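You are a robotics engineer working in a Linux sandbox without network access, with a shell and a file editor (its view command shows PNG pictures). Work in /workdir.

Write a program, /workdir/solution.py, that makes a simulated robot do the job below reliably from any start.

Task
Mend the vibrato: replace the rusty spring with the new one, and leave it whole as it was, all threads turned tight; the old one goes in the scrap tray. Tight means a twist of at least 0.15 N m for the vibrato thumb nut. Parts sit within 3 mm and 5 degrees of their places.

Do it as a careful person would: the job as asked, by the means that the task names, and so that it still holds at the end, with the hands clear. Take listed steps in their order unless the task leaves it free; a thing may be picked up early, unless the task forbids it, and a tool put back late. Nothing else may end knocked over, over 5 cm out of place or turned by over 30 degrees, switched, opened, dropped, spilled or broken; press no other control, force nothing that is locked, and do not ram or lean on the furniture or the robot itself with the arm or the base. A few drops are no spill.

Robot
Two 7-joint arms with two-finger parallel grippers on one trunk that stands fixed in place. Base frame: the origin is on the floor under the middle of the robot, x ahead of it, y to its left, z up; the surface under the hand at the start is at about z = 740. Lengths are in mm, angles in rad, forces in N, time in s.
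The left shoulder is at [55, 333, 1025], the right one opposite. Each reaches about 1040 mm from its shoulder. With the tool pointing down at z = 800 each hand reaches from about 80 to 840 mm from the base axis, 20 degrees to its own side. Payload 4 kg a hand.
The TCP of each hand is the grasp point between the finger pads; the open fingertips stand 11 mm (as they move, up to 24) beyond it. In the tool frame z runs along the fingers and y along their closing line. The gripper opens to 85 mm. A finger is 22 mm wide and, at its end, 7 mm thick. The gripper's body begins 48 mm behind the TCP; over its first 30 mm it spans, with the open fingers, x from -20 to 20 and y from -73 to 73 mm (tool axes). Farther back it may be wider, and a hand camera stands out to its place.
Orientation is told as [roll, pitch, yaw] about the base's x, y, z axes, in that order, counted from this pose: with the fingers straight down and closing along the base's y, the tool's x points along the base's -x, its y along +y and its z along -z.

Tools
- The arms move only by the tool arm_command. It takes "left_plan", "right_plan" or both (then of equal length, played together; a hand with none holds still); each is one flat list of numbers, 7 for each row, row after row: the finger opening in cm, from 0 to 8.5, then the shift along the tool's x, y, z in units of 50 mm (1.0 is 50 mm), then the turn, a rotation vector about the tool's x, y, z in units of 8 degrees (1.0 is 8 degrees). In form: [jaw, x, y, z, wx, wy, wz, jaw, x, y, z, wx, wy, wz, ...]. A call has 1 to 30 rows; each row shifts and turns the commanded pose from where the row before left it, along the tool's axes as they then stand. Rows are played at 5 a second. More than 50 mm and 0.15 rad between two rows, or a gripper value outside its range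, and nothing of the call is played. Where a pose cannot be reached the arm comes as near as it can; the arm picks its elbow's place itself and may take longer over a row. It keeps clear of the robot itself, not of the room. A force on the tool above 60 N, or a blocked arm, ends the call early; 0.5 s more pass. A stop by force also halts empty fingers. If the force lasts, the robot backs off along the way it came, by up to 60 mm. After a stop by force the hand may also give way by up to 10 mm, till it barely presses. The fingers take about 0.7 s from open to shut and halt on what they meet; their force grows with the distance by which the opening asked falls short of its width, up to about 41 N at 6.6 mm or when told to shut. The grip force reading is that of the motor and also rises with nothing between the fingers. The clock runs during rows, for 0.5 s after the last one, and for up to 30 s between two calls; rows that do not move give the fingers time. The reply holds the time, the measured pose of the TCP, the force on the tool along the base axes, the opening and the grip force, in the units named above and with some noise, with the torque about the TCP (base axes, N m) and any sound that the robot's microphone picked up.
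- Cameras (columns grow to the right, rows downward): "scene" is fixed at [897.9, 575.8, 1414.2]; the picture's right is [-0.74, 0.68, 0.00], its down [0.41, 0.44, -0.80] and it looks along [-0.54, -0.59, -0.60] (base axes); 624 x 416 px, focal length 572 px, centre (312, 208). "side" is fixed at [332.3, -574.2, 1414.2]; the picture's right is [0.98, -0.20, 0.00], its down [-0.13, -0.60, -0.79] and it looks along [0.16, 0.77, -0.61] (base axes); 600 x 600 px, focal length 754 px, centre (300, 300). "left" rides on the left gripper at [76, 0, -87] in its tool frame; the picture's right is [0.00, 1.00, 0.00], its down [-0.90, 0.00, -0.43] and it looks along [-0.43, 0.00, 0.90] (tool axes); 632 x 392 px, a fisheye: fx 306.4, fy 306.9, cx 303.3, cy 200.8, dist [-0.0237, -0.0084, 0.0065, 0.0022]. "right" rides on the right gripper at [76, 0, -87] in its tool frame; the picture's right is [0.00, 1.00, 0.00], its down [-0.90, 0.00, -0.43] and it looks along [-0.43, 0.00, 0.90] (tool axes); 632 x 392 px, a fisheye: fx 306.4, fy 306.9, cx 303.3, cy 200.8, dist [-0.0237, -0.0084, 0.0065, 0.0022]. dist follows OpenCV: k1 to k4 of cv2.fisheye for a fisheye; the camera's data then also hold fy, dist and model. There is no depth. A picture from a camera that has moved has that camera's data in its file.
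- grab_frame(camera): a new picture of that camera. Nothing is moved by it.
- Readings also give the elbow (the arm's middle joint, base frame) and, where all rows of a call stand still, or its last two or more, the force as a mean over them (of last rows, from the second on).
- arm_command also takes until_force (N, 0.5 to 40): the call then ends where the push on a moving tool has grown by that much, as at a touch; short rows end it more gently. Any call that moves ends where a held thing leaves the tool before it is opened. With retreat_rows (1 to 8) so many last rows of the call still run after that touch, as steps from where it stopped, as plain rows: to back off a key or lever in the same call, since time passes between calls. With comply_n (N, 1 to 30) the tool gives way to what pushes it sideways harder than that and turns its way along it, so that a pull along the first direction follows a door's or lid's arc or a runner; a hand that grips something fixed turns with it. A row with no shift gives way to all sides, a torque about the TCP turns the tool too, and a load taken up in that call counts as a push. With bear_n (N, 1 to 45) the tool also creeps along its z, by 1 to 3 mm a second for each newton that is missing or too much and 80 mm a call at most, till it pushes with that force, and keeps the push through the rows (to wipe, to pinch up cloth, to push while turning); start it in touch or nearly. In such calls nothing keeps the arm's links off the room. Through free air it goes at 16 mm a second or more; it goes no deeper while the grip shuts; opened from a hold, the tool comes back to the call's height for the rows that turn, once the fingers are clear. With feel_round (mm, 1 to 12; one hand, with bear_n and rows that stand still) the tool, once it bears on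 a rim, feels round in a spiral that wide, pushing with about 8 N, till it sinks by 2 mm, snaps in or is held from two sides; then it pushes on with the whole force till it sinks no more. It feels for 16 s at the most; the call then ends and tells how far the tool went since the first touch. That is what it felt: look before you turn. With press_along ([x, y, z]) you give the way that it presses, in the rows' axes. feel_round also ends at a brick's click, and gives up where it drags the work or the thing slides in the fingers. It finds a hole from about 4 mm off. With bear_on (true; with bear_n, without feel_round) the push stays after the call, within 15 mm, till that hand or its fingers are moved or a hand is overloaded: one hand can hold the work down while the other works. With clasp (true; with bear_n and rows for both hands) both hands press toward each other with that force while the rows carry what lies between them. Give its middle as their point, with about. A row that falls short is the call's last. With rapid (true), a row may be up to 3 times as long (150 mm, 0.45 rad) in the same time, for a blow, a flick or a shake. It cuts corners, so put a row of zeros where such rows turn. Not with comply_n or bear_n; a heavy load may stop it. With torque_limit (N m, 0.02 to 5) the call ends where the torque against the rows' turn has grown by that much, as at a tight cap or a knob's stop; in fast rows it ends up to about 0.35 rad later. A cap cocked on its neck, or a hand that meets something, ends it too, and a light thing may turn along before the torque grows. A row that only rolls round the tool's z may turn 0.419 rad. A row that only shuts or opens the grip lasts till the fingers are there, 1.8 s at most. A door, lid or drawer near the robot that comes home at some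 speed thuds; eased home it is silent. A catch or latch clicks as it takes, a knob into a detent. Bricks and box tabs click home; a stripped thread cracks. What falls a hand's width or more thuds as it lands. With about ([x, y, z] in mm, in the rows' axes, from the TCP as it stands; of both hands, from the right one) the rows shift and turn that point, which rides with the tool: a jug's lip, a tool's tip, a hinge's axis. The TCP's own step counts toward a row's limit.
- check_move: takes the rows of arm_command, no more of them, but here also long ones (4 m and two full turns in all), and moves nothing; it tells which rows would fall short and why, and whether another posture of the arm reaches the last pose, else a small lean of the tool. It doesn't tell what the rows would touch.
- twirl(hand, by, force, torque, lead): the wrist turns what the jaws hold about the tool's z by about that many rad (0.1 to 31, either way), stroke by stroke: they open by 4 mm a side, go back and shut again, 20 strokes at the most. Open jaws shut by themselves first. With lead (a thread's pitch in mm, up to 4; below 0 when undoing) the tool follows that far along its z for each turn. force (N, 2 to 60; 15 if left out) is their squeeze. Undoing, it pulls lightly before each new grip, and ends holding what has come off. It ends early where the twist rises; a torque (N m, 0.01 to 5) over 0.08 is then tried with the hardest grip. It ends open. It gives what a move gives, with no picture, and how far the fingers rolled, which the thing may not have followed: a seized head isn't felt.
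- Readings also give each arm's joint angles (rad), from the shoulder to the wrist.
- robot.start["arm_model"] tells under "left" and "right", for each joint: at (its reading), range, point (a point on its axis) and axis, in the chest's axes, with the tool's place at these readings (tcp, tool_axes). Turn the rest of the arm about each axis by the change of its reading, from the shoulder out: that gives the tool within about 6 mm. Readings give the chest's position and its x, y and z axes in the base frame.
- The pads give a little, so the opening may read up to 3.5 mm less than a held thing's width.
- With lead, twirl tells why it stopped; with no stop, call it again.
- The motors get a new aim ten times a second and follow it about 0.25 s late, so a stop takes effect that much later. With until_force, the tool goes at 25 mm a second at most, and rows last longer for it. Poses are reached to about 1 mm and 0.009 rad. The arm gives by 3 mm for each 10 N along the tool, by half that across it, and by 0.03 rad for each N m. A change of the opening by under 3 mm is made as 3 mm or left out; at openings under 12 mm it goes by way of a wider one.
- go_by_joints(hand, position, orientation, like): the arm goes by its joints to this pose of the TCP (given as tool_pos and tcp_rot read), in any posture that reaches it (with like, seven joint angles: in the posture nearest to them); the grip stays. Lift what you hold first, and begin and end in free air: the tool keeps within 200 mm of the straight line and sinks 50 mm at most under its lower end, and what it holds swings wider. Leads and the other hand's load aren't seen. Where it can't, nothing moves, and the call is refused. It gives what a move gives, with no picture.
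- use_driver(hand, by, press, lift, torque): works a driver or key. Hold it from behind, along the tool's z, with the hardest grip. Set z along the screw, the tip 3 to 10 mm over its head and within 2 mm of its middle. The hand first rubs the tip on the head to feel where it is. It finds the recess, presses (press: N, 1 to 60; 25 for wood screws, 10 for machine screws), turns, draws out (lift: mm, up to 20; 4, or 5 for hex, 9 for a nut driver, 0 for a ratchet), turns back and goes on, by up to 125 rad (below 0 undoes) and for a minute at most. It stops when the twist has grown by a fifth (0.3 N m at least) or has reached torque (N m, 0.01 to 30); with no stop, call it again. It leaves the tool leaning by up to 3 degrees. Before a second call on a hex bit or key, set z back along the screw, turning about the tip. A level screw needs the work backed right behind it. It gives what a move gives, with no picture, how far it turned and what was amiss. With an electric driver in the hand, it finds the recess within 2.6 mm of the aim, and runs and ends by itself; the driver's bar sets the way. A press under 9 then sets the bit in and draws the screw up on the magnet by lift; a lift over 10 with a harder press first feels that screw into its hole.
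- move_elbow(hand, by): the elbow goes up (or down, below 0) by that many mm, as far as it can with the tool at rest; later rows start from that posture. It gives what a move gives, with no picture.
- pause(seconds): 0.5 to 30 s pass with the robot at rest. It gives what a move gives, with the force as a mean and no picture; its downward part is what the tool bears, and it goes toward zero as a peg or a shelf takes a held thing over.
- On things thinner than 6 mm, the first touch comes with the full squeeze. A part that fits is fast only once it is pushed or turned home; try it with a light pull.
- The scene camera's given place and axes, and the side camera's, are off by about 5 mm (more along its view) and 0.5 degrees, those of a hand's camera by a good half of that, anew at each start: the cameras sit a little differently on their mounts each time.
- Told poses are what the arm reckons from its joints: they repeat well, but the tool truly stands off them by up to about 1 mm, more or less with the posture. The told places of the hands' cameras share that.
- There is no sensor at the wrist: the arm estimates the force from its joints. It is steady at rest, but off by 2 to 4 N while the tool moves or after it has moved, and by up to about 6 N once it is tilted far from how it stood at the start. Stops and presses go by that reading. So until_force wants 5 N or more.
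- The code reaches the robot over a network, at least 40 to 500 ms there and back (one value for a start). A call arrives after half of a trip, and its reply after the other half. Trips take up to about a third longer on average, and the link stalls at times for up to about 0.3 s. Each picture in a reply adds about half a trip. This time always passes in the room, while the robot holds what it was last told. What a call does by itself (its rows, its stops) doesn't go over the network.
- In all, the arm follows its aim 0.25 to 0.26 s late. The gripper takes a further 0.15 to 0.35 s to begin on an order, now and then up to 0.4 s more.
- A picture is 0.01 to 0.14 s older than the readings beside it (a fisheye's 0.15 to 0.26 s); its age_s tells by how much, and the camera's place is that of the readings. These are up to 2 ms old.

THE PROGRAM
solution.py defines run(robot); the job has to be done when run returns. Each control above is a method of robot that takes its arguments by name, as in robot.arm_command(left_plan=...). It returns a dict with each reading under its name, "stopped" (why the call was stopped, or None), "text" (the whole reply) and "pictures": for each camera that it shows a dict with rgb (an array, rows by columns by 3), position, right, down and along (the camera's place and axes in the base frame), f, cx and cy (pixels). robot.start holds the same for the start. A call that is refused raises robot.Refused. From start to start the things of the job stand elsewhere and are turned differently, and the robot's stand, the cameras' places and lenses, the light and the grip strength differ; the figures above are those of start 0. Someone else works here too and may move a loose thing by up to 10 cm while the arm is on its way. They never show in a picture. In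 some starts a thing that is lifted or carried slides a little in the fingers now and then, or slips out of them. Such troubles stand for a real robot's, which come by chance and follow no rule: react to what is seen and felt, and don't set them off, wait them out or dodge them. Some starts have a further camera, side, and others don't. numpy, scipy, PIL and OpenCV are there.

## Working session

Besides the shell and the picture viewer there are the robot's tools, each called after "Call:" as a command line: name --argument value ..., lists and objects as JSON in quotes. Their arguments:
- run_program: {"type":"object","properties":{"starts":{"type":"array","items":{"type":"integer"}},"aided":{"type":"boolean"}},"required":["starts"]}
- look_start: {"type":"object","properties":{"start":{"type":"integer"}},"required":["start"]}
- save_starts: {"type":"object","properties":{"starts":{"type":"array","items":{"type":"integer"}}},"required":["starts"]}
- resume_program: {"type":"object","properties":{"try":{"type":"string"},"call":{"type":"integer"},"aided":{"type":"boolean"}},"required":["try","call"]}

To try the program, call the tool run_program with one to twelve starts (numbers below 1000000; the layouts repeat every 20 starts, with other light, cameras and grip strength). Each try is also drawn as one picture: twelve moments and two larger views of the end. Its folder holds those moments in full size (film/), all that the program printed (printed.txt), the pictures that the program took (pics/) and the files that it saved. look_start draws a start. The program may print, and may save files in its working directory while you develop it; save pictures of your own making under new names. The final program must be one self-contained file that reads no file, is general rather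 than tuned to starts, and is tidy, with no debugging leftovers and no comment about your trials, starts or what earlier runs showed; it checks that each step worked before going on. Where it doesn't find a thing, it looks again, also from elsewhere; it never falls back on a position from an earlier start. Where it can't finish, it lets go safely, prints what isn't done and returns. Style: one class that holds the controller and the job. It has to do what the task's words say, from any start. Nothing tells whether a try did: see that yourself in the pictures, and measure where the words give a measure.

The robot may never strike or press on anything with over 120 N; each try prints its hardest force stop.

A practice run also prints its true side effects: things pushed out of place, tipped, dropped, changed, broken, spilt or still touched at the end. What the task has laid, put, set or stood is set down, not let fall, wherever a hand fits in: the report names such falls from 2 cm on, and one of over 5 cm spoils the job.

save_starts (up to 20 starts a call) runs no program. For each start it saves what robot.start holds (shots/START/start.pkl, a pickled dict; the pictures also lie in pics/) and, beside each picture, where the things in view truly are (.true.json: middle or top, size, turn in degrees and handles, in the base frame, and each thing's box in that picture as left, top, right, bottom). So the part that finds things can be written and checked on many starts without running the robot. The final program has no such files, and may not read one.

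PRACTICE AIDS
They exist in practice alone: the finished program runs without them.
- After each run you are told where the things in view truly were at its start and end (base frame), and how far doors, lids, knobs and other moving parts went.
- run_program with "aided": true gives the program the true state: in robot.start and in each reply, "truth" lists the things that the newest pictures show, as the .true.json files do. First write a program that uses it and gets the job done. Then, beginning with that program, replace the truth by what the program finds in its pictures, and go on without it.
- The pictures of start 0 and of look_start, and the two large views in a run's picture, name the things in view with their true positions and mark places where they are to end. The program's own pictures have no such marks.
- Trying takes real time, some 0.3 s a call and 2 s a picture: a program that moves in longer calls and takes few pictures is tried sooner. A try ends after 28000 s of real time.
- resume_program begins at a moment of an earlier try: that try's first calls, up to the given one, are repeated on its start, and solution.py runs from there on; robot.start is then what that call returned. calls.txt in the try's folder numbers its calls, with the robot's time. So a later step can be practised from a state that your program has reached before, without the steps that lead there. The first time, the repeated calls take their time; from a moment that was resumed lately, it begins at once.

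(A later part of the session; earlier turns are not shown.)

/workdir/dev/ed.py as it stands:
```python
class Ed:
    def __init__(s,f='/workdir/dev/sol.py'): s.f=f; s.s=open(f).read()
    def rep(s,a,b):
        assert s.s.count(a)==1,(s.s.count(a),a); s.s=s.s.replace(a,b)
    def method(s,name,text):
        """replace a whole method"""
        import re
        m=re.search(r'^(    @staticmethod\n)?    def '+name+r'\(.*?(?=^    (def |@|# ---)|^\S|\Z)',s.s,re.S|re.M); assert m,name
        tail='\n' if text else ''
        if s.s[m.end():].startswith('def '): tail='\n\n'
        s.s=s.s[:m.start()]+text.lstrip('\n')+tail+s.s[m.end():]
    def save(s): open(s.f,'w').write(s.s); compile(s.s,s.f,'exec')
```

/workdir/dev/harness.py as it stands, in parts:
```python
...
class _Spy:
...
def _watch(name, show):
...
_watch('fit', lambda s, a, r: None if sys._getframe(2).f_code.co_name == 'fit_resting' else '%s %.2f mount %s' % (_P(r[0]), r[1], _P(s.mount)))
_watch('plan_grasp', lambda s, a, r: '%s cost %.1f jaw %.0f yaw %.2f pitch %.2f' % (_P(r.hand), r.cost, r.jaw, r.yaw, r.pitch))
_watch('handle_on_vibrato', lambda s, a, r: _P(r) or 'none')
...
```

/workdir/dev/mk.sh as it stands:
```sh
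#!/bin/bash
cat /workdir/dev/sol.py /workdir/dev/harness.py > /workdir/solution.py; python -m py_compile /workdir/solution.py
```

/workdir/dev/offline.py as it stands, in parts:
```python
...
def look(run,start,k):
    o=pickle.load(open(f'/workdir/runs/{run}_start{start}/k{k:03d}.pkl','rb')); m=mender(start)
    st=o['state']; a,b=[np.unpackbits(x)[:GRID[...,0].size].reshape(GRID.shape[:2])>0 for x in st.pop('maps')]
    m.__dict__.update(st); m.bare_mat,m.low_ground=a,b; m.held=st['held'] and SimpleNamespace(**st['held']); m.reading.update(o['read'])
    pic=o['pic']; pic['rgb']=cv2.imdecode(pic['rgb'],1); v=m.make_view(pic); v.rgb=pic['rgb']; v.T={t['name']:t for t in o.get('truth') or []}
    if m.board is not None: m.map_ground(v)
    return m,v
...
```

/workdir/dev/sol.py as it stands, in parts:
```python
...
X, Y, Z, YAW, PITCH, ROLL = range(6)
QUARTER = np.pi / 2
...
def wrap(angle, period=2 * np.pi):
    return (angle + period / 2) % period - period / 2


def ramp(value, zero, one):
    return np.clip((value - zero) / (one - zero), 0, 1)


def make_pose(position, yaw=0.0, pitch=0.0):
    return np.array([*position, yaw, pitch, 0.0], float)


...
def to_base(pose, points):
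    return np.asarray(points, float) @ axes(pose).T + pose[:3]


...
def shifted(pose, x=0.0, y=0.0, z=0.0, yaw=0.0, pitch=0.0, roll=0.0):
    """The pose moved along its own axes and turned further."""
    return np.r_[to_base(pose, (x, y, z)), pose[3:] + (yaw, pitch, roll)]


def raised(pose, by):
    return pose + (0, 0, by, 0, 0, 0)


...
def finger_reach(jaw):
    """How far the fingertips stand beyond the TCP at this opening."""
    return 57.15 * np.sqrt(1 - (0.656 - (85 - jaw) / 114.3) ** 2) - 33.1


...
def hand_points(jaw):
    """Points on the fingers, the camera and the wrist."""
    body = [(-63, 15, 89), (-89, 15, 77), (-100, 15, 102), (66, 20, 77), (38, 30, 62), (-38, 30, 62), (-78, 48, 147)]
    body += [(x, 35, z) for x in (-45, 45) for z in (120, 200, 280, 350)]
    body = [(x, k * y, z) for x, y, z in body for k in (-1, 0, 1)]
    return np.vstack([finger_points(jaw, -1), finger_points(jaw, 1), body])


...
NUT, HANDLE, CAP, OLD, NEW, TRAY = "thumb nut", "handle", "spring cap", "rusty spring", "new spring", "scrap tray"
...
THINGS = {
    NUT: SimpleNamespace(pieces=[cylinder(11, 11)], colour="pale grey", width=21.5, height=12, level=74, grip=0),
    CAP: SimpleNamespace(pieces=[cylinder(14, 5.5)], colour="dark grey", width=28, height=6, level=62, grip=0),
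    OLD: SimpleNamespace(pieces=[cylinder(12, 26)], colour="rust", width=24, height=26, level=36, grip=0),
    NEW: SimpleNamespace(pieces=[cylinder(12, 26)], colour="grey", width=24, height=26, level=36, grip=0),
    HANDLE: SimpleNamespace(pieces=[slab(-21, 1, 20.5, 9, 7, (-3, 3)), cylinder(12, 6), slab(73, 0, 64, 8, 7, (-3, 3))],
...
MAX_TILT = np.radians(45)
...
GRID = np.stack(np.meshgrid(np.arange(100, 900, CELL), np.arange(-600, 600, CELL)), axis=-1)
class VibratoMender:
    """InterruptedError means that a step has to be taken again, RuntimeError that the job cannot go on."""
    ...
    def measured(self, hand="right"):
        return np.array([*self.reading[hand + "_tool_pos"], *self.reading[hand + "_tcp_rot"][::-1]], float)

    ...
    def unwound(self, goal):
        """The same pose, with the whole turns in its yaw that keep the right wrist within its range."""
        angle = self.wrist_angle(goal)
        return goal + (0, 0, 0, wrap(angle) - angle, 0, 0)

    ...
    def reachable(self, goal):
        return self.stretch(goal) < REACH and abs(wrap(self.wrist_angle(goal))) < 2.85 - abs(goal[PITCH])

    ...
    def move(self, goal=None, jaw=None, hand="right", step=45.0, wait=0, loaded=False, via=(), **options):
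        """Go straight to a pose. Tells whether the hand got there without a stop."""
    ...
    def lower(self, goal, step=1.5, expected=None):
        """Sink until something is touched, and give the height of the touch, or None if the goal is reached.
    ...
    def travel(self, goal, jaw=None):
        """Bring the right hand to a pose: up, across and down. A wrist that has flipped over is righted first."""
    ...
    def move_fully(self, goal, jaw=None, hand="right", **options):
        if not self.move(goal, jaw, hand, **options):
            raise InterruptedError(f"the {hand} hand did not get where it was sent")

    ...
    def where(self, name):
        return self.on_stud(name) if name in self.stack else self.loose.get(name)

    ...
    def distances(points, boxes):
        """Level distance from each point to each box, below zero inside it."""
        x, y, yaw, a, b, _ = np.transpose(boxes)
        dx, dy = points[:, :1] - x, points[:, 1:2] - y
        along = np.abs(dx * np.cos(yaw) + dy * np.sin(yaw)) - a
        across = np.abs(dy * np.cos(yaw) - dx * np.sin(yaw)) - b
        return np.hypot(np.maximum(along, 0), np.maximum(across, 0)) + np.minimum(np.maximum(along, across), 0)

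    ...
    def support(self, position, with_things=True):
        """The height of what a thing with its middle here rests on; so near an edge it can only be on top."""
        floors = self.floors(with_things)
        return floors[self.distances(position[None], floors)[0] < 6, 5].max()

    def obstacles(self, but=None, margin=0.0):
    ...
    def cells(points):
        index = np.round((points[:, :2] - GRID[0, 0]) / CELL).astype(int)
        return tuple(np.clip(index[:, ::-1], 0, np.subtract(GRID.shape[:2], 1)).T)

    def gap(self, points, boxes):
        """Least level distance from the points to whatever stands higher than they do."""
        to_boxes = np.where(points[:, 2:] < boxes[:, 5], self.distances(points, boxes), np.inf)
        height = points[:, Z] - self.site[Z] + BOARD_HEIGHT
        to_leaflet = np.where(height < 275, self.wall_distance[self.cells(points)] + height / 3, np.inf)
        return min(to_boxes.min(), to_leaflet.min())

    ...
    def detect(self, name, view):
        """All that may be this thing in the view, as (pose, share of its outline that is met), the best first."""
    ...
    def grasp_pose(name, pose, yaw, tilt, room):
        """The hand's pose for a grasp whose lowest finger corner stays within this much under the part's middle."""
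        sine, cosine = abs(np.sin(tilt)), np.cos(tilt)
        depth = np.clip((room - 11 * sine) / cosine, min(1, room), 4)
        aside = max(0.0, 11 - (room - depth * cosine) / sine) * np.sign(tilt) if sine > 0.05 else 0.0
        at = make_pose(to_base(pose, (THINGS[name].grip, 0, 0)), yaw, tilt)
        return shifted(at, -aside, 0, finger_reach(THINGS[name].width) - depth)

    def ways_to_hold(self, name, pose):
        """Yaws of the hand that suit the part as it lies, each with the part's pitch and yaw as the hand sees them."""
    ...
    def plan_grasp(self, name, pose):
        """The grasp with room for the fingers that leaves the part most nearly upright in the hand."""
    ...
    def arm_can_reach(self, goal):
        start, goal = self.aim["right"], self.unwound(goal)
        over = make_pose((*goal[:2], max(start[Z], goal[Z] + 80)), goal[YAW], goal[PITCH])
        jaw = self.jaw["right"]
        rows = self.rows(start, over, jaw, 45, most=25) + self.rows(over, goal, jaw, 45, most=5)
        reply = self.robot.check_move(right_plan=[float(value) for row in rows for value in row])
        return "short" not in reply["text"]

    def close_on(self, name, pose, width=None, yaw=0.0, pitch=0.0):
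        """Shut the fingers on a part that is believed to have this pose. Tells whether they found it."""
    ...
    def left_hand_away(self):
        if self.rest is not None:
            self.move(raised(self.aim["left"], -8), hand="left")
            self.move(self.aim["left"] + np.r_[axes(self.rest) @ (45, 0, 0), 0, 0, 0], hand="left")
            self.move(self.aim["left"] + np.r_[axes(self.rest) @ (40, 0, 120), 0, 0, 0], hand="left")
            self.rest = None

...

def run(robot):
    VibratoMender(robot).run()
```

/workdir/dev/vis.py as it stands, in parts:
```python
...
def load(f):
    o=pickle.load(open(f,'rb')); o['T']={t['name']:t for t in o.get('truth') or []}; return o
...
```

```bash
cd /workdir/dev; n=$(grep -n "handle slipped" ../runs/029_start2014/log.txt | head -1 | cut -d: -f1); sed -n "$((n-14)),$((n+150))p" ../runs/029_start2014/log.txt | grep -v '> fit \[' | grep -v 'travel<look_at' | cut -c1-170; cat t24.py
```

```text
71 t162 travel<hover_over_stud<take_off r arm [380.0 -55.6 856.4 | -0.1 -0.2 0.3] F [0.6, -0.7, -1.0] w 34.8 q7 1.525     
72 t168 travel<hover_over_stud<take_off r arm [458.3 30.4 870.9 | 121.8 -0.2 -0.3] F [-0.5, -1.7, -0.1] w 28.9 q7 -1.897     
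73 t170 travel<hover_over_stud<take_off r arm [468.8 41.1 873.6 | 90.0 -0.4 0.1] F [0.1, -0.2, -0.5] w 28.9 q7 -2.37     
74 LOOK look<check_vibrato<hover_over_stud 
75 t172 lower<take_off<get_hold_of r arm [466.7 41.2 847.0 | 90.6 -0.3 0.1] F [-0.6, 0.2, 0.8] w 28.9 q7 -2.363     
   > lower goal [466.8 40.6 846.6 | -269.2 0.0 0.0] touch None
76 t174 close_on<take_off<get_hold_of r arm [467.1 41.5 847.3 | 90.7 -0.3 0.0] F [-0.7, 0.4, 0.9] w 14.9 q7 -2.363     
   > close_on True [-36.04   0.   -22.56]
77 t176 lift_off_stud<take_off<get_hold_of r arm [467.1 41.4 867.0 | 90.7 -0.4 0.0] F [0.2, -0.6, -0.8] w 14.9 q7 -2.36     
   > free_spot [372.0 73.0 779.1 | 90.8 0.0 0.0]
78 t177 travel<set_down<park r arm [466.9 41.3 885.2 | 90.7 -0.4 0.1] F [0.7, -0.2, -1.1] w 14.9 q7 -2.354     
79 t178 travel<set_down<park r arm [414.9 57.9 885.5 | 90.6 -0.3 -0.1] F [0.0, -1.3, -1.3] w 5.9 q7 -2.447 STOP stopped in row 3 (right hand): the held thing left the too
80 t180 check_still_held<travel<set_down r arm [414.6 57.8 885.2 | 90.7 -0.4 0.0] F [-0.9, -0.4, -1.2] w 22.7 q7 -2.445     
!! InterruptedError bring the handle slipped out of the fingers
82 LOOK look<look_at<find 
   > detect handle [406.4 31.7 756.6 | 86.5 0.0 0.0] 0.82
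!! InterruptedError plan_grasp there is no room to grasp the handle
84 LOOK look<look_at<find 
   > detect handle [406.8 31.2 756.6 | 86.6 0.0 0.0] 0.80
86 LOOK look<look_at<find 
   > detect handle [406.5 31.3 756.6 | 86.5 0.0 0.0] 0.81
88 LOOK look<look_at<find 
   > detect handle [406.5 31.4 756.6 | 86.5 0.0 0.0] 0.82
91 LOOK look<look_at<handle_on_vibrato 
94 LOOK look<look_at<handle_on_vibrato 
96 LOOK look<look_at<handle_on_vibrato 
   > handle_on_vibrato [410.2 127.4 754.9 | 267.7 0.3 0.0]
!! InterruptedError plan_grasp there is no room to grasp the handle
98 LOOK look<look_at<find 
   > detect handle [406.1 32.3 756.6 | 86.4 0.0 0.0] 0.83
100 LOOK look<look_at<find 
   > detect handle [406.6 31.0 756.6 | 86.6 0.0 0.0] 0.81
102 LOOK look<look_at<find 
   > detect handle [406.6 31.5 756.6 | 86.6 0.0 0.0] 0.82
105 LOOK look<look_at<handle_on_vibrato 
108 LOOK look<look_at<handle_on_vibrato 
110 LOOK look<look_at<handle_on_vibrato 
   > handle_on_vibrato [405.8 31.9 751.8 | 86.9 -1.2 0.0]
!! InterruptedError plan_grasp there is no room to grasp the handle
112 LOOK look<look_at<find 
   > detect handle [406.5 31.6 756.6 | 86.5 0.0 0.0] 0.81
114 LOOK look<look_at<find 
   > detect handle [406.3 31.4 756.6 | 86.6 0.0 0.0] 0.80
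116 LOOK look<look_at<find 
   > detect handle [406.3 31.4 756.6 | 86.5 0.0 0.0] 0.80
119 LOOK look<look_at<handle_on_vibrato 
122 LOOK look<look_at<handle_on_vibrato 
124 LOOK look<look_at<handle_on_vibrato 
   > handle_on_vibrato [410.1 127.2 755.7 | 267.8 0.2 0.0]
from offline import *
import sys
ims=[]
for a in sys.argv[2:]:
    run,start,k,p=a.split(':'); name={'nut':NUT,'cap':CAP,'new':NEW,'old':OLD,'handle':HANDLE}[p]
    m,v=look(run,int(start),int(k)); t=v.T[TN[name]]; m.model(name,v); s=int(sys.argv[1]); print(a,t['centre'],t['yaw'],t['tilt'])
    ims+=[crop(m,v,t['centre'],[],None,s,130),crop(m,v,t['centre'],[],name,s,130)]
mont(ims,6)
```

View /workdir/runs/029_start2014/film.png

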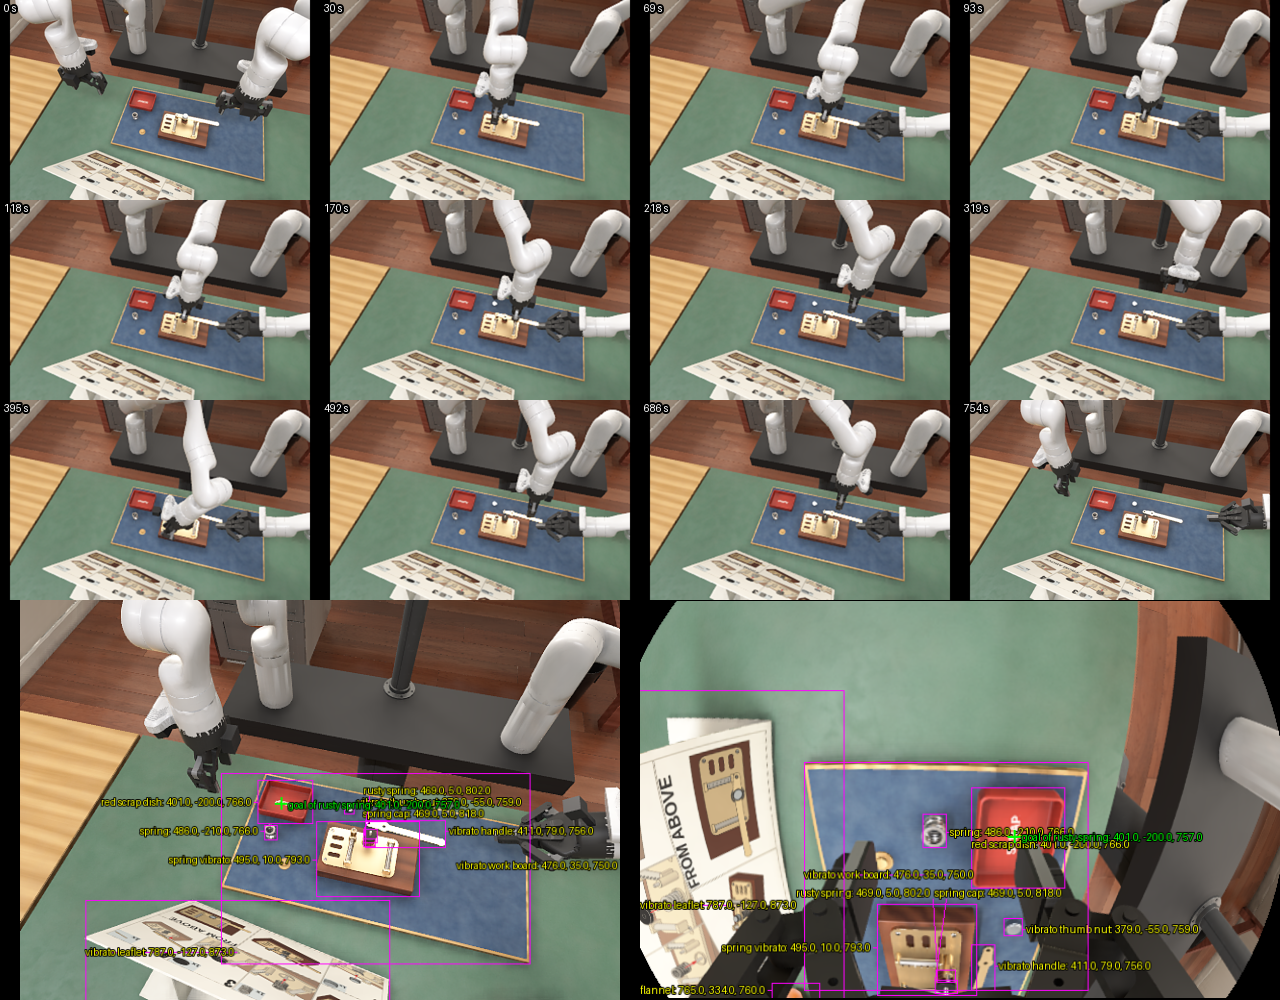

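```bash
cd /workdir/dev; cat offline.py; cat > t50.py <<'EOF'
from offline import *
m,v=look('029',2014,82)
print('site',m.site,'rest',m.rest,'loose',m.loose,m.stack)
pose=m.detect(HANDLE,v)[0][0]; print(pose)
boxes=m.obstacles(but=HANDLE)
for yaw,pitch,turn in m.ways_to_hold(HANDLE,pose):
  for aside in (0,15,30,-12,45,60,75):
    hand=shifted(m.grasp_pose(HANDLE,pose,yaw,0,2.0),aside)
    pts=to_base(hand,hand_points(23))
    tb=np.where(pts[:,2:]<boxes[:,5],m.distances(pts,boxes),np.inf)
    i,j=np.unravel_index(tb.argmin(),tb.shape)
    print(round(np.degrees(yaw)),aside,m.reachable(hand),round(m.gap(pts,boxes),1),hand_points(23)[i],boxes[j])
EOF
python t50.py
```

```text
import sys,pickle,glob,time,numpy as np,cv2
sys.path.insert(0,'/workdir/dev')
import sol
from sol import *
np.set_printoptions(precision=2,suppress=True,linewidth=170)
class R: pass
def mender(start=0):
    r=R(); r.start=pickle.load(open(f'/workdir/shots/{start%20}/start.pkl','rb')); return VibratoMender(r)
def loadview(m,f):
    o=pickle.load(open(f,'rb')); m.reading.update(o['read']); m.jaw={h:m.reading[h+'_grip_width'] for h in('left','right')}; m.aim={h:m.measured(h) for h in m.aim}
    v=m.make_view(o['pic']); v.rgb=o['pic']['rgb']; v.T={t['name']:t for t in o.get('truth') or []}; return v
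def draw(m,v,items,s=2,feature=None):
    im=v.rgb.copy() if feature is None else np.dstack([np.nan_to_num(v.features[feature]*2.5,nan=c) for c in(0,0,90)]).astype(np.uint8)
    im[v.hidden]=im[v.hidden]*.6+np.array([0,0,90])*.4
    im=cv2.resize(im,None,fx=s,fy=s,interpolation=cv2.INTER_CUBIC)
    for pieces,pose in items:
        for p in pieces:
            for u in m.project(v,to_base(pose,outline(p,pose,v.eye)[0])): cv2.circle(im,(int((u[0]+.5)*s),int((u[1]+.5)*s)),1,(255,0,255),-1)
    return im
def mont(ims,cols,f='/tmp/a.png'):
    h=max(i.shape[0] for i in ims);w=max(i.shape[1] for i in ims); M=np.zeros((h*((len(ims)+cols-1)//cols),w*cols,3),np.uint8)
    for k,i in enumerate(ims): M[k//cols*h:k//cols*h+i.shape[0],k%cols*w:k%cols*w+i.shape[1]]=i if i.ndim==3 else i[...,None]
    cv2.imwrite(f,M[...,::-1])
def stock(s,extra=('v4',)):
    d=f'/workdir/runs/009_start{s}' if s else '/workdir/runs/005_start0'
    m=mender(s); vs=[loadview(m,f'{d}/v{i}.pkl') for i in range(4)]
    r=m.spot_vibrato(vs)
    m.site,share=m.fit(VIBRATO+NUT_IN_PLACE,r,vs,(X,Y,Z,YAW),(12,8,5,3,3),calibrate=True)
    level=753.
    m.mount[:3]+=(0,0,level-m.site[Z])@vs[0].axes; m.site[Z]=level
    m.site,share=m.fit(VIBRATO+NUT_IN_PLACE,m.site,vs,(X,Y,YAW),(3,3),calibrate=True)
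    if s: vs+=[loadview(m,f'{d}/{e}.pkl') for e in extra]
    mat = np.any([m.plan_view(view, view.features["mat"], level) > 50 for view in vs], axis=0)
    mat = cv2.morphologyEx(mat.astype(np.uint8), cv2.MORPH_OPEN, np.ones((5, 5), np.uint8))
    _, labels, stats, _ = cv2.connectedComponentsWithStats(mat)
    mat = GRID[labels == 1 + stats[1:, cv2.CC_STAT_AREA].argmax()]
    centre, size, angle = cv2.minAreaRect(mat.astype(np.float32))
    m.board = (*centre, np.radians(angle), size[0] / 2 + 4, size[1] / 2 + 4, level)
    for v in vs: m.map_ground(v)
    m.share=share; m.dir=d
    return m,vs
TN={NUT:'vibrato thumb nut',CAP:'spring cap',HANDLE:'vibrato handle',NEW:'spring',OLD:'rusty spring',TRAY:'red scrap dish'}
_m={}
def look(run,start,k):
    o=pickle.load(open(f'/workdir/runs/{run}_start{start}/k{k:03d}.pkl','rb')); m=mender(start)
    st=o['state']; a,b=[np.unpackbits(x)[:GRID[...,0].size].reshape(GRID.shape[:2])>0 for x in st.pop('maps')]
    m.__dict__.update(st); m.bare_mat,m.low_ground=a,b; m.held=st['held'] and SimpleNamespace(**st['held']); m.reading.update(o['read'])
    pic=o['pic']; pic['rgb']=cv2.imdecode(pic['rgb'],1); v=m.make_view(pic); v.rgb=pic['rgb']; v.T={t['name']:t for t in o.get('truth') or []}
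    if m.board is not None: m.map_ground(v)
    return m,v
def crop(m,v,pt,items=(),feature=None,s=3,h=150):
    u=(m.project(v,np.array(pt[:3],float))*s).astype(int); im=np.pad(draw(m,v,items,s,feature),((h,h),(h,h),(0,0)))
    u=np.clip(u,0,(632*s-1,392*s-1)); return im[u[1]:u[1]+2*h,u[0]:u[0]+2*h]
def looks(run,start,what):
    import re
    return [int(l.split()[0]) for l in open(f'/workdir/runs/{run}_start{start}/log.txt') if ' LOOK ' in l and re.search(what,l.split()[2])]
site [467.32   5.57 753.56   1.58   0.     0.  ] rest [468.49   5.85 753.56   1.57   0.     0.  ] loose {'scrap tray': array([ 386.55, -186.86,  766.56,    3.15,    0.  ,    0.  ]), 'new spring': array([ 485.29, -209.75,  766.56,    0.  ,    0.  ,    0.  ]), 'thumb nut': array([379.67, -55.02, 758.81,  -0.  ,  -0.  ,   0.  ]), 'handle': array([415.31,  21.98, 862.76,   1.58,  -0.01,  -0.  ])} ['rusty spring', 'spring cap']
[406.36  31.65 756.56   1.51   0.     0.  ]
86 0 True -1.3 [ 11.   -24.5   -7.68] [493.25  10.93   1.58 100.    60.   783.56]
86 15 True -2.4 [ 11.   -24.5   -7.68] [493.25  10.93   1.58 100.    60.   783.56]
86 30 True -3.5 [ 11.   -24.5   -7.68] [493.25  10.93   1.58 100.    60.   783.56]
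86 -12 True -0.4 [ 11.   -24.5   -7.68] [493.25  10.93   1.58 100.    60.   783.56]
86 45 True -11.2 [ 38. -30.  62.] [468.32 170.85   1.57  40.    36.   853.56]
86 60 True -12.6 [ 20.   -49.5   32.32] [468.32 170.85   1.57  40.    36.   853.56]
86 75 True -27.5 [ 20.   -49.5   32.32] [468.32 170.85   1.57  40.    36.   853.56]
266 0 True -1.3 [-11.    24.5   -7.68] [493.25  10.93   1.58 100.    60.   783.56]
266 15 True -0.2 [-11.    24.5   -7.68] [493.25  10.93   1.58 100.    60.   783.56]
266 30 True -1.6 [20.   49.5  32.32] [467.32   5.57   1.58  13.93  13.93 821.31]
266 -12 True -2.2 [-11.    24.5   -7.68] [493.25  10.93   1.58 100.    60.   783.56]
266 45 True -0.7 [ 0.   49.5  32.32] [467.32   5.57   1.58  13.93  13.93 821.31]
266 60 True -0.8 [ 0.   49.5  32.32] [467.32   5.57   1.58  13.93  13.93 821.31]
266 75 True -1.2 [-20.    49.5   32.32] [467.32   5.57   1.58  13.93  13.93 821.31]
```

```bash
cd /workdir/dev; n=$(grep -n "missed the spring cap" ../runs/029_start2021/log.txt | head -1 | cut -d: -f1); grep -n "free_spot\|let_go" ../runs/029_start2021/log.txt | head -12 | cut -c1-150; sed -n "$((n-22)),$((n+60))p" ../runs/029_start2021/log.txt | grep -v '> fit \[' | cut -c1-170
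```

```text
50:34 t58 let_go<unscrew<get_hold_of r arm [370.3 6.5 854.0 | 2.5 -0.2 0.0] F [-0.5, -1.3, -0.8] w 34.6 q7 1.555     
55:38 t70 let_go<unscrew<get_hold_of r arm [369.3 6.3 855.1 | 2.8 0.0 0.0] F [-1.0, -0.8, 0.3] w 34.6 q7 1.56     
60:42 t83 let_go<unscrew<get_hold_of r arm [370.1 6.3 854.8 | 3.0 0.1 0.1] F [-1.0, -0.8, 0.5] w 34.6 q7 1.532     
65:46 t94 let_go<unscrew<get_hold_of r arm [370.1 6.5 856.0 | 2.7 0.1 0.0] F [-1.5, -1.2, -0.6] w 34.6 q7 1.56     
70:50 t106 let_go<unscrew<get_hold_of r arm [370.2 6.7 857.6 | 2.8 -0.1 0.0] F [-0.8, -0.2, -0.3] w 34.3 q7 1.557     
75:54 t118 let_go<unscrew<get_hold_of r arm [370.5 6.6 858.8 | 2.6 0.2 0.1] F [0.0, -0.2, -0.1] w 34.3 q7 1.573     
83:61 t133 let_go<unscrew<get_hold_of r arm [368.0 7.0 860.0 | 2.7 -0.3 0.0] F [-1.3, -1.3, -0.2] w 34.3 q7 1.51     
90:67 t147 let_go<unscrew<get_hold_of r arm [368.9 6.7 859.4 | 2.8 0.1 -0.1] F [-1.1, -0.9, 0.0] w 34.3 q7 1.55     
97:   > free_spot [284.0 -80.0 778.1 | 360.2 0.0 0.0]
102:76 t166 let_go<set_down<park r arm [283.8 -80.2 778.4 | 0.2 0.1 0.1] F [0.3, -1.5, 1.2] w 34.3 q7 1.112     
115:   > free_spot [492.0 127.7 778.9 | 90.5 0.0 0.0]
122:90 t191 let_go<set_down<park r arm [492.0 127.6 779.8 | 90.4 -0.3 0.1] F [-2.0, -0.5, 0.8] w 27.6 q7 -2.4     
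146 t259 put_on<put_on<_run_code r arm [368.7 8.3 868.9 | 90.5 0.0 0.1] F [-1.1, -0.3, 0.7] w 23.4 q7 -2.361     
147 t266 lower<feel_way_home<put_on r arm [368.8 8.5 825.5 | 90.4 0.1 0.1] F [-1.4, -1.6, 2.6] w 23.4 q7 -2.356     
148 t268 lower<feel_way_home<put_on r arm [368.5 8.8 821.3 | 90.5 0.0 0.1] F [-0.9, 0.2, 0.6] w 23.4 q7 -2.353 STOP stopped in row 5 (right hand): the force on the tool c
   > lower goal [368.1 8.7 816.5 | -269.6 0.0 0.0] touch 821.3
   > feel_way_home new spring True offset [ 0.37  0.13 -0.2 ]
149 t269 let_go<put_on<put_on r arm [368.5 8.8 821.3 | 90.5 0.0 0.1] F [-0.9, -0.1, -0.1] w 37.4 q7 -2.353     
150 t270 put_on<put_on<_run_code r arm [368.7 8.0 878.1 | 90.5 -0.1 0.0] F [-1.7, -0.8, -1.1] w 37.4 q7 -2.354     
   > insist DONE ['wrapped', 'new spring', 'put_on']
151 t271 travel<look_at<find r arm [293.1 -76.3 878.5 | 90.5 -0.1 0.0] F [-0.9, -0.9, -0.9] w 60.5 q7 -2.351     
152 LOOK look<look_at<find 
   > detect spring cap [292.9 -136.3 756.2 | 0.0 0.0 0.0] 1.00
   > plan_grasp [292.9 -136.3 777.5 | 90.4 0.0 0.0] cost -6.0 jaw 42 yaw 0.00 pitch 0.00
153 t273 travel<pick_up<fetch r arm [293.4 -137.3 807.8 | 90.4 -0.2 0.1] F [0.0, -0.7, 0.3] w 42.3 q7 -2.182     
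154 t274 travel<pick_up<fetch r arm [293.7 -136.8 802.8 | 90.4 0.0 0.1] F [-0.7, -0.6, 1.4] w 42.3 q7 -2.183     
155 LOOK look<pick_up<fetch 
   > fit_resting spring cap [292.9 -136.3 756.2 | 0.0 0.0 0.0] -> [292.7 -136.3 756.2 | 0.0 0.0 0.0] 1.00
156 t275 pick_up<fetch<get_hold_of r arm [292.5 -136.3 790.5 | 90.5 -0.1 0.0] F [-1.2, -1.1, 0.7] w 42.3 q7 -2.178     
157 t276 lower<pick_up<fetch r arm [292.7 -136.8 786.8 | 90.5 -0.1 0.1] F [0.2, -0.4, 2.0] w 42.7 q7 -2.173 STOP stopped in row 4 (right hand): the force on the tool chan
158 t278 lower<pick_up<fetch r arm [292.8 -136.8 786.7 | 90.5 -0.1 0.2] F [-0.3, -0.7, 1.9] w 42.7 q7 -2.171 STOP stopped in row 5 (right hand): the force on the tool cha
   > lower goal [292.7 -136.3 777.5 | -269.6 0.0 0.0] touch 786.7
159 t279 pick_up<fetch<get_hold_of r arm [292.4 -136.3 827.0 | 90.4 -0.2 0.0] F [0.3, -1.6, -1.1] w 42.3 q7 -2.183     
!! InterruptedError bring the fingers missed the spring cap
160 t280 travel<look_at<find r arm [293.0 -75.8 877.6 | 90.4 -0.1 -0.1] F [0.5, -1.5, -2.1] w 60.5 q7 -2.34     
161 LOOK look<look_at<find 
   > detect spring cap [292.3 -136.6 756.2 | 0.0 0.0 0.0] 1.00
   > plan_grasp [292.3 -136.6 777.5 | 90.4 0.0 0.0] cost -6.0 jaw 42 yaw 0.00 pitch 0.00
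162 t282 travel<pick_up<fetch r arm [291.9 -136.5 806.5 | 90.4 -0.2 0.1] F [-0.2, -0.5, 1.4] w 42.3 q7 -2.159     
163 t283 travel<pick_up<fetch r arm [291.9 -136.7 802.5 | 90.4 -0.1 0.0] F [-0.9, -1.4, 2.2] w 42.3 q7 -2.161     
164 LOOK look<pick_up<fetch 
   > fit_resting spring cap [292.3 -136.6 756.2 | 0.0 0.0 0.0] -> [292.9 -136.3 756.2 | 0.0 0.0 0.0] 1.00
165 t284 pick_up<fetch<get_hold_of r arm [293.0 -136.6 790.1 | 90.4 -0.1 0.0] F [-0.8, -1.6, 2.1] w 42.3 q7 -2.15     
166 t285 lower<pick_up<fetch r arm [293.3 -136.6 786.8 | 90.4 -0.1 0.1] F [-0.7, -1.7, 3.0] w 42.7 q7 -2.143 STOP stopped in row 4 (right hand): the force on the tool cha
167 t287 lower<pick_up<fetch r arm [293.5 -136.5 786.6 | 90.5 -0.1 0.2] F [-0.8, -2.0, 2.6] w 42.7 q7 -2.142 STOP stopped in row 6 (right hand): the force on the tool cha
   > lower goal [292.9 -136.3 777.5 | -269.6 0.0 0.0] touch 786.6
168 t288 pick_up<fetch<get_hold_of r arm [293.1 -136.6 826.4 | 90.5 -0.2 -0.1] F [-0.5, -0.2, -2.0] w 42.3 q7 -2.159     
!! InterruptedError bring the fingers missed the spring cap
169 t289 travel<look_at<find r arm [292.3 -76.2 878.1 | 90.4 0.1 0.0] F [-0.2, -2.8, -0.9] w 60.5 q7 -2.33     
170 LOOK look<look_at<find 
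   > detect spring cap [292.8 -135.9 756.2 | 0.0 0.0 0.0] 1.00
171 t293 travel<look_at<find r arm [233.0 -136.1 877.2 | -179.7 -0.1 -0.1] F [0.5, -0.5, -0.2] w 60.5 q7 -0.908     
172 LOOK look<look_at<find 
   > detect spring cap [293.2 -136.0 756.2 | 0.0 0.0 0.0] 1.00 [325.4 15.2 767.2 | 19.0 90.0 0.0] 0.67
!! InterruptedError plan_grasp there is no room to grasp the spring cap
173 t295 travel<look_at<find r arm [265.2 14.8 877.8 | -179.8 -0.2 0.0] F [-1.0, -1.9, -0.4] w 60.5 q7 -1.154     
174 LOOK look<look_at<find 
   > detect spring cap [293.7 -135.4 756.2 | 0.0 0.0 0.0] 1.00 [330.1 45.9 797.2 | -3.3 90.0 0.0] 0.90
175 t298 travel<look_at<find r arm [330.5 -14.2 878.1 | -89.6 -0.1 0.1] F [-1.9, -1.4, -1.4] w 60.5 q7 0.312     
176 LOOK look<look_at<find 
   > detect spring cap [327.2 50.4 797.2 | -2.1 90.0 0.0] 0.85
177 check_move every row is in reach
   > plan_grasp [313.6 50.9 810.8 | 177.9 45.0 0.0] cost 8.4 jaw 42 yaw 0.00 pitch 0.79
178 t304 travel<pick_up<fetch r arm [313.7 51.0 856.2 | 177.7 44.9 0.1] F [-3.7, 0.2, -1.1] w 42.3 q7 -2.398     
179 t306 travel<pick_up<fetch r arm [314.0 50.8 835.3 | 178.0 45.0 0.3] F [-1.8, 2.2, 0.8] w 42.3 q7 -2.51     
180 LOOK look<pick_up<fetch 
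   > fit_resting spring cap [327.2 50.4 797.2 | -2.1 90.0 0.0] -> [322.4 61.1 797.2 | -4.2 90.0 0.0] 0.62
!! InterruptedError bring the spring cap is not where it was a moment ago
181 t308 travel<look_at<find r arm [267.9 52.4 877.7 | 177.8 0.1 -0.2] F [0.1, -1.3, 0.3] w 60.5 q7 -1.422     
182 LOOK look<look_at<find 
   > detect spring cap [293.3 -135.3 756.2 | 0.0 0.0 0.0] 1.00 [329.9 52.0 797.2 | -1.7 90.0 0.0] 0.96
183 check_move every row is in reach
   > plan_grasp [316.3 52.4 810.8 | 178.3 45.0 0.0] cost 7.4 jaw 42 yaw 0.00 pitch 0.79
184 t310 travel<pick_up<fetch r arm [316.5 52.7 835.5 | 178.0 44.9 -0.1] F [-4.0, 2.6, 0.6] w 42.3 q7 -2.499     
185 LOOK look<pick_up<fetch 
   > fit_resting spring cap [329.9 52.0 797.2 | -1.7 90.0 0.0] -> [329.9 52.0 797.2 | -1.7 90.0 0.0] 0.00
186 t311 pick_up<fetch<get_hold_of r arm [316.5 52.4 823.3 | 178.1 44.9 0.0] F [-3.6, 0.9, 0.5] w 42.3 q7 -2.555     
187 t313 lower<pick_up<fetch r arm [317.2 52.3 810.8 | 178.1 44.9 0.0] F [-3.6, 1.7, 0.8] w 42.3 q7 -2.613     
   > lower goal [316.3 52.4 810.8 | -181.7 45.0 0.0] touch None
188 t315 close_on<pick_up<fetch r arm [317.1 52.3 810.8 | 178.1 44.9 0.0] F [-3.4, 1.9, 0.9] w 19.6 q7 -2.613     
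189 t316 close_on<pick_up<fetch r arm [317.1 52.3 810.8 | 178.1 44.9 0.0] F [-3.5, 1.7, 0.9] w 44.4 q7 -2.613     
   > close_on False None
190 t316 pick_up<fetch<get_hold_of r arm [316.5 52.5 851.5 | 178.1 44.8 -0.2] F [-3.6, 0.8, -1.6] w 44.4 q7 -2.475     
!! InterruptedError bring the fingers missed the spring cap
191 t318 travel<look_at<find r arm [270.6 53.3 877.8 | 178.2 0.2 0.0] F [-1.6, -0.9, -1.0] w 60.5 q7 -1.429     
192 LOOK look<look_at<find 
   > detect spring cap [294.0 -134.9 756.2 | 0.0 0.0 0.0] 1.00 [331.1 47.0 797.2 | 178.6 90.0 0.0] 0.66
193 t322 travel<look_at<find r arm [291.7 -195.3 877.8 | -91.7 0.1 0.1] F [-0.9, -0.1, -1.7] w 60.5 q7 0.382     
194 LOOK look<look_at<find 
   > detect spring cap [291.5 -135.8 756.2 | 0.0 0.0 0.0] 1.00
195 t326 travel<look_at<find r arm [352.1 -137.2 878.1 | -1.7 0.1 0.2] F [-1.5, -2.2, -0.8] w 60.5 q7 1.567     
196 LOOK look<look_at<find 
   > detect spring cap [292.5 -136.2 756.2 | 0.0 0.0 0.0] 1.00
197 t330 travel<look_at<find r arm [329.1 22.5 942.6 | -91.9 -0.3 -0.1] F [-0.7, -1.4, -0.6] w 60.5 q7 0.134     
```

View /workdir/runs/029_start2021/film.png

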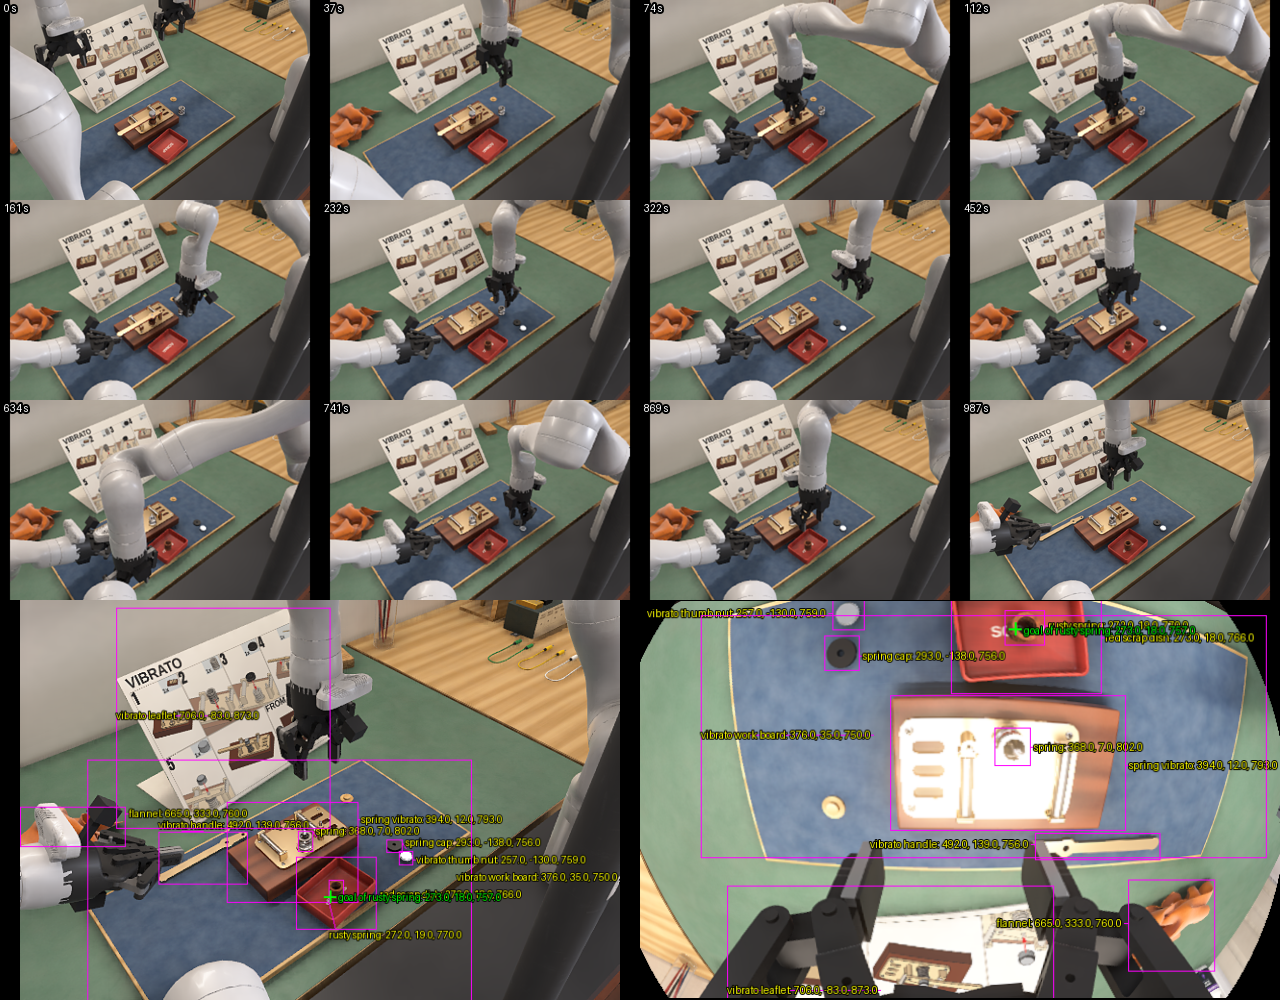

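```bash
cd /workdir/dev; cp sol.py sol_029.py; cat > /tmp/e1.py <<'EOF'
from ed import Ed
e=Ed()
e.rep('''        self.regrasps = Counter() ''','''        self.bumps = []                 # where the fingertips came down on something as they reached for it
        self.regrasps = Counter() ''')
e.method('plan_grasp','''    def plan_grasp(self, name, pose):
        """The grasp with room for the fingers that leaves the part most nearly upright in the hand, or None."""
        thing, boxes = THINGS[name], self.obstacles(but=name)
        middle, upright = to_base(pose, (thing.grip, 0, 0)), abs(np.sin(pose[PITCH])) < 0.5
        half = thing.height / 2 if upright and name != HANDLE else thing.width / 2
        room = max(min(middle[Z] - self.support(middle), half) - 1, 2.0)
        depths = {room, 2.0} if name == HANDLE else {room, 1.0, min(room, 3 - thing.height / 4)}
        plans = []
        for yaw, pitch, turn in self.ways_to_hold(name, pose):
            width = thing.height if abs(np.sin(turn)) > 0.5 else thing.width
            tilts = {0.0} if turn else {0.0, np.clip(pitch, -0.4, MAX_TILT), 0.4}
            asides = (0, 15, 30, -12) if name == HANDLE else (0, 4, -4)
            for tilt, depth, spare, aside in product(tilts, depths, (14, 8), asides):
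                hand = shifted(self.grasp_pose(name, pose, yaw, tilt, depth), aside)
                if not self.reachable(hand) or not (upright or depth > 0):
                    continue
                gap = min(self.gap(to_base(raised(hand, lift), hand_points(width + spare)), boxes) for lift in (0, 20))
                lean = 0.0 if name == OLD and not tilt else abs(wrap(pitch - tilt)) + abs(turn)
                cost = (12 * lean + 4 * (lean > 0.05) - min(gap, 6) + (room - depth) / 4 + (14 - spare) / 3
                        + 6 * bool(aside) + 0.6 * abs(self.unwound(hand)[YAW] - self.aim["right"][YAW])
                        + self.doubt(to_base(hand, fingertips(width + spare))))
                if gap > 1:
                    plans.append(SimpleNamespace(cost=cost, hand=hand, jaw=width + spare, width=width,
                                                 yaw=turn, pitch=wrap(pitch - tilt)))
        for plan in sorted(plans, key=lambda plan: plan.cost)[:12]:
            if plan.hand[PITCH] == 0 or self.arm_can_reach(plan.hand):
                return plan
        return None

    def doubt(self, tips):
        """How much speaks against putting the fingertips here: things seen on the mat, and earlier bumps."""
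        nearness = [np.linalg.norm(tips[:, None] - bump, axis=-1).min(axis=1).mean() for bump in self.bumps]
        return 8 * np.mean(~self.bare_mat[self.cells(tips)]) + 12 * ramp(np.array(nearness), 12, 0).sum()

    def drag_clear(self, name, pose):
        """Press on a part that lies too near something for a grasp, and slide it toward open ground."""
        boxes, body = self.obstacles(but=name), to_base(raised(pose, 2), self.body(name))
        top = make_pose((*shifted(pose, THINGS[name].grip)[:2], body[:, Z].max() - 2 + finger_reach(0)), pose[YAW])
        ways = [shifted(shifted(top, yaw=k * np.pi / 4), 25)[:3] - top[:3] for k in range(8)]
        way = np.r_[max(ways, key=lambda way: sum(self.gap(body + way * k, boxes) for k in (0.3, 1))), 0, 0, 0]
        for share, turn in product((0, 0.15, 0.3), QUARTER * np.arange(4)):
            hand = shifted(top, yaw=turn) + share * way
            if self.reachable(hand) and self.gap(to_base(hand, hand_points(0)), boxes) > 1:
                self.travel(raised(hand, 15), 0)
                hand = self.unwound(hand)
                if self.lower(raised(hand, -3.5), expected=hand[Z]) is not None:
                    self.move(self.aim["right"] + way, step=3, loaded=True, bear_n=8)
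                    self.aim["right"] = self.measured()
                self.move_fully(raised(self.aim["right"], 40))
                return
        self.failures.append(pose)
''')
e.rep('''        plan = self.plan_grasp(name, pose)
        self.travel(raised(plan.hand''','''        plan = self.plan_grasp(name, pose)
        if plan is None and HANDLE not in self.stack:
            self.left_hand_away()
            plan = self.plan_grasp(name, pose)
        if plan is None:
            self.drag_clear(name, pose)
            raise InterruptedError(f"there was no room to grasp the {name}")
        self.travel(raised(plan.hand''')
e.rep('''        if blocked or not self.close_on(name, near, plan.width, plan.yaw, plan.pitch):
''','''        if blocked:
            self.bumps.append(to_base(hand, fingertips(plan.jaw)))
        if blocked or not self.close_on(name, near, plan.width, plan.yaw, plan.pitch):
''')
e.rep('''        self.failures = []
        self.bare_mat |=''','''        self.failures, self.bumps = [], []
        self.bare_mat |=''')
e.rep('''def hand_points(jaw):''','''def fingertips(jaw):
    return np.array([(x, side * (jaw / 2 + y), -finger_reach(jaw))
                     for x, y, side in product((-11, 0, 11), (2, 8), (-1, 1))])


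def hand_points(jaw):''')
e.save()
EOF
python - <<'EOF'
import sys; sys.path.insert(0,'.'); exec(open('/tmp/e1.py').read())
EOF
python - <<'EOF'
s=open('harness.py').read()
s=s.replace("_watch('plan_grasp', lambda s, a, r: '%s cost","_watch('plan_grasp', lambda s, a, r: 'none' if r is None else '%s cost")
s=s.replace('''def run(robot):
    spy = _Spy(robot); spy.m = m = VibratoMender(spy)
''','''_RESUME = None
def _resume(robot):
    f, skip = _RESUME
    o = pickle.load(open(f, 'rb')); start = int(f.split('start')[1].split('/')[0])
    class _R: pass
    r = _R(); r.Refused = robot.Refused; r.start = {**pickle.load(open('/workdir/shots/%d/start.pkl' % (start % 20), 'rb')), **o['read'], **robot.start}
    spy = _Spy(r); spy.r = robot; spy.m = m = VibratoMender(spy); spy.n = int(f[-7:-4])
    st = o['state']; m.bare_mat, m.low_ground = [np.unpackbits(x)[:GRID[..., 0].size].reshape(GRID.shape[:2]) > 0 for x in st.pop('maps')]
    m.__dict__.update(st); m.held = st['held'] and SimpleNamespace(**st['held'])
    insist, left = m.insist, [skip]
    def skipping(*a):
        if left[0] > 0: left[0] -= 1; return
        return insist(*a)
    m.insist = skipping
    if not m.held: m.look()
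    return spy, m


def run(robot):
    if _RESUME: spy, m = _resume(robot)
    else: spy = _Spy(robot); spy.m = m = VibratoMender(spy)
''')
open('harness.py','w').write(s)
EOF
cat > mkr.sh <<'EOF'
#!/bin/bash
# mkr.sh run start k skip
cat /workdir/dev/sol.py /workdir/dev/harness.py | sed "s#^_RESUME = None#_RESUME = ('/workdir/runs/$1_start$2/k$(printf %03d $3).pkl', $4)#" > /workdir/solution.py; python -m py_compile /workdir/solution.py
EOF
chmod +x mkr.sh; ./mkr.sh 029 2014 82 3; awk 'length>120' sol.py; sed -n 78,86p ../runs/029_start2014/calls.txt | cut -c1-150
cat > t51.py <<'EOF'
from offline import *
m,v=look('029',2021,152); m.bumps=[]
pose=m.detect(CAP,v)[0][0]; p=m.plan_grasp(CAP,pose); print(pose,p.hand,np.degrees(p.hand[YAW]),p.cost)
for k in range(12):
    h=m.grasp_pose(CAP,pose,m.site[YAW]+k*np.pi/12,0,2); print(k*15, round(m.doubt(to_base(h,fingertips(42))),1), end='; ')
m.bumps=[to_base(m.grasp_pose(CAP,pose,m.site[YAW],0,2),fingertips(42))]; print()
for k in range(12):
    h=m.grasp_pose(CAP,pose,m.site[YAW]+k*np.pi/12,0,2); print(k*15, round(m.doubt(to_base(h,fingertips(42))),1), end='; ')
EOF
python t51.py
```

```text
78 177.0 s arm_command
79 178.1 s arm_command
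80 180.4 s arm_command
81 181.4 s arm_command
82 181.6 s grab_frame
83 182.8 s arm_command
84 182.9 s grab_frame
85 184.2 s arm_command
86 184.3 s grab_frame
[ 292.94 -136.33  756.16    0.      0.      0.  ] [ 292.94 -136.33  777.5     2.1     0.      0.  ] 120.35057832907252 -5.685840734641021
0 1.3; 15 0.7; 30 0.0; 45 0.0; 60 0.0; 75 0.0; 90 0.0; 105 0.0; 120 0.0; 135 0.7; 150 0.7; 165 0.7; 
0 13.3; 15 7.4; 30 5.0; 45 1.6; 60 0.0; 75 0.0; 90 0.0; 105 0.0; 120 0.0; 135 2.2; 150 5.6; 165 7.4; 
```

```bash
cd /workdir/dev; cat > /tmp/e1.py <<'EOF'
from ed import Ed
e=Ed()
e.rep('''def fingertips(jaw):
    return np.array([(x, side * (jaw / 2 + y), -finger_reach(jaw))
                     for x, y, side in product((-11, 0, 11), (2, 8), (-1, 1))])
''','''def fingertips(jaw):
    """Points on and just round the ends of the fingers."""
    return np.array([(x, side * (jaw / 2 + y), -finger_reach(jaw))
                     for x, y, side in product((-15, -5, 5, 15), (2, 11), (-1, 1))])
''')
e.rep('return 8 * np.mean(~self.bare_mat','return 12 * np.mean(~self.bare_mat')
e.save()
EOF
python - <<'EOF'
import sys; sys.path.insert(0,'.'); exec(open('/tmp/e1.py').read())
EOF
python t51.py; ./mkr.sh 029 2014 82 3
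```

```text
[ 292.94 -136.33  756.16    0.      0.      0.  ] [ 292.94 -136.33  777.5     2.1     0.      0.  ] 120.35057832907252 -5.685840734641021
0 1.5; 15 1.5; 30 0.0; 45 0.0; 60 0.0; 75 0.0; 90 0.0; 105 0.0; 120 0.0; 135 1.5; 150 1.5; 165 1.5; 
0 13.5; 15 8.9; 30 5.1; 45 1.8; 60 0.0; 75 0.0; 90 0.0; 105 0.0; 120 0.0; 135 3.3; 150 6.6; 165 8.9; 
```

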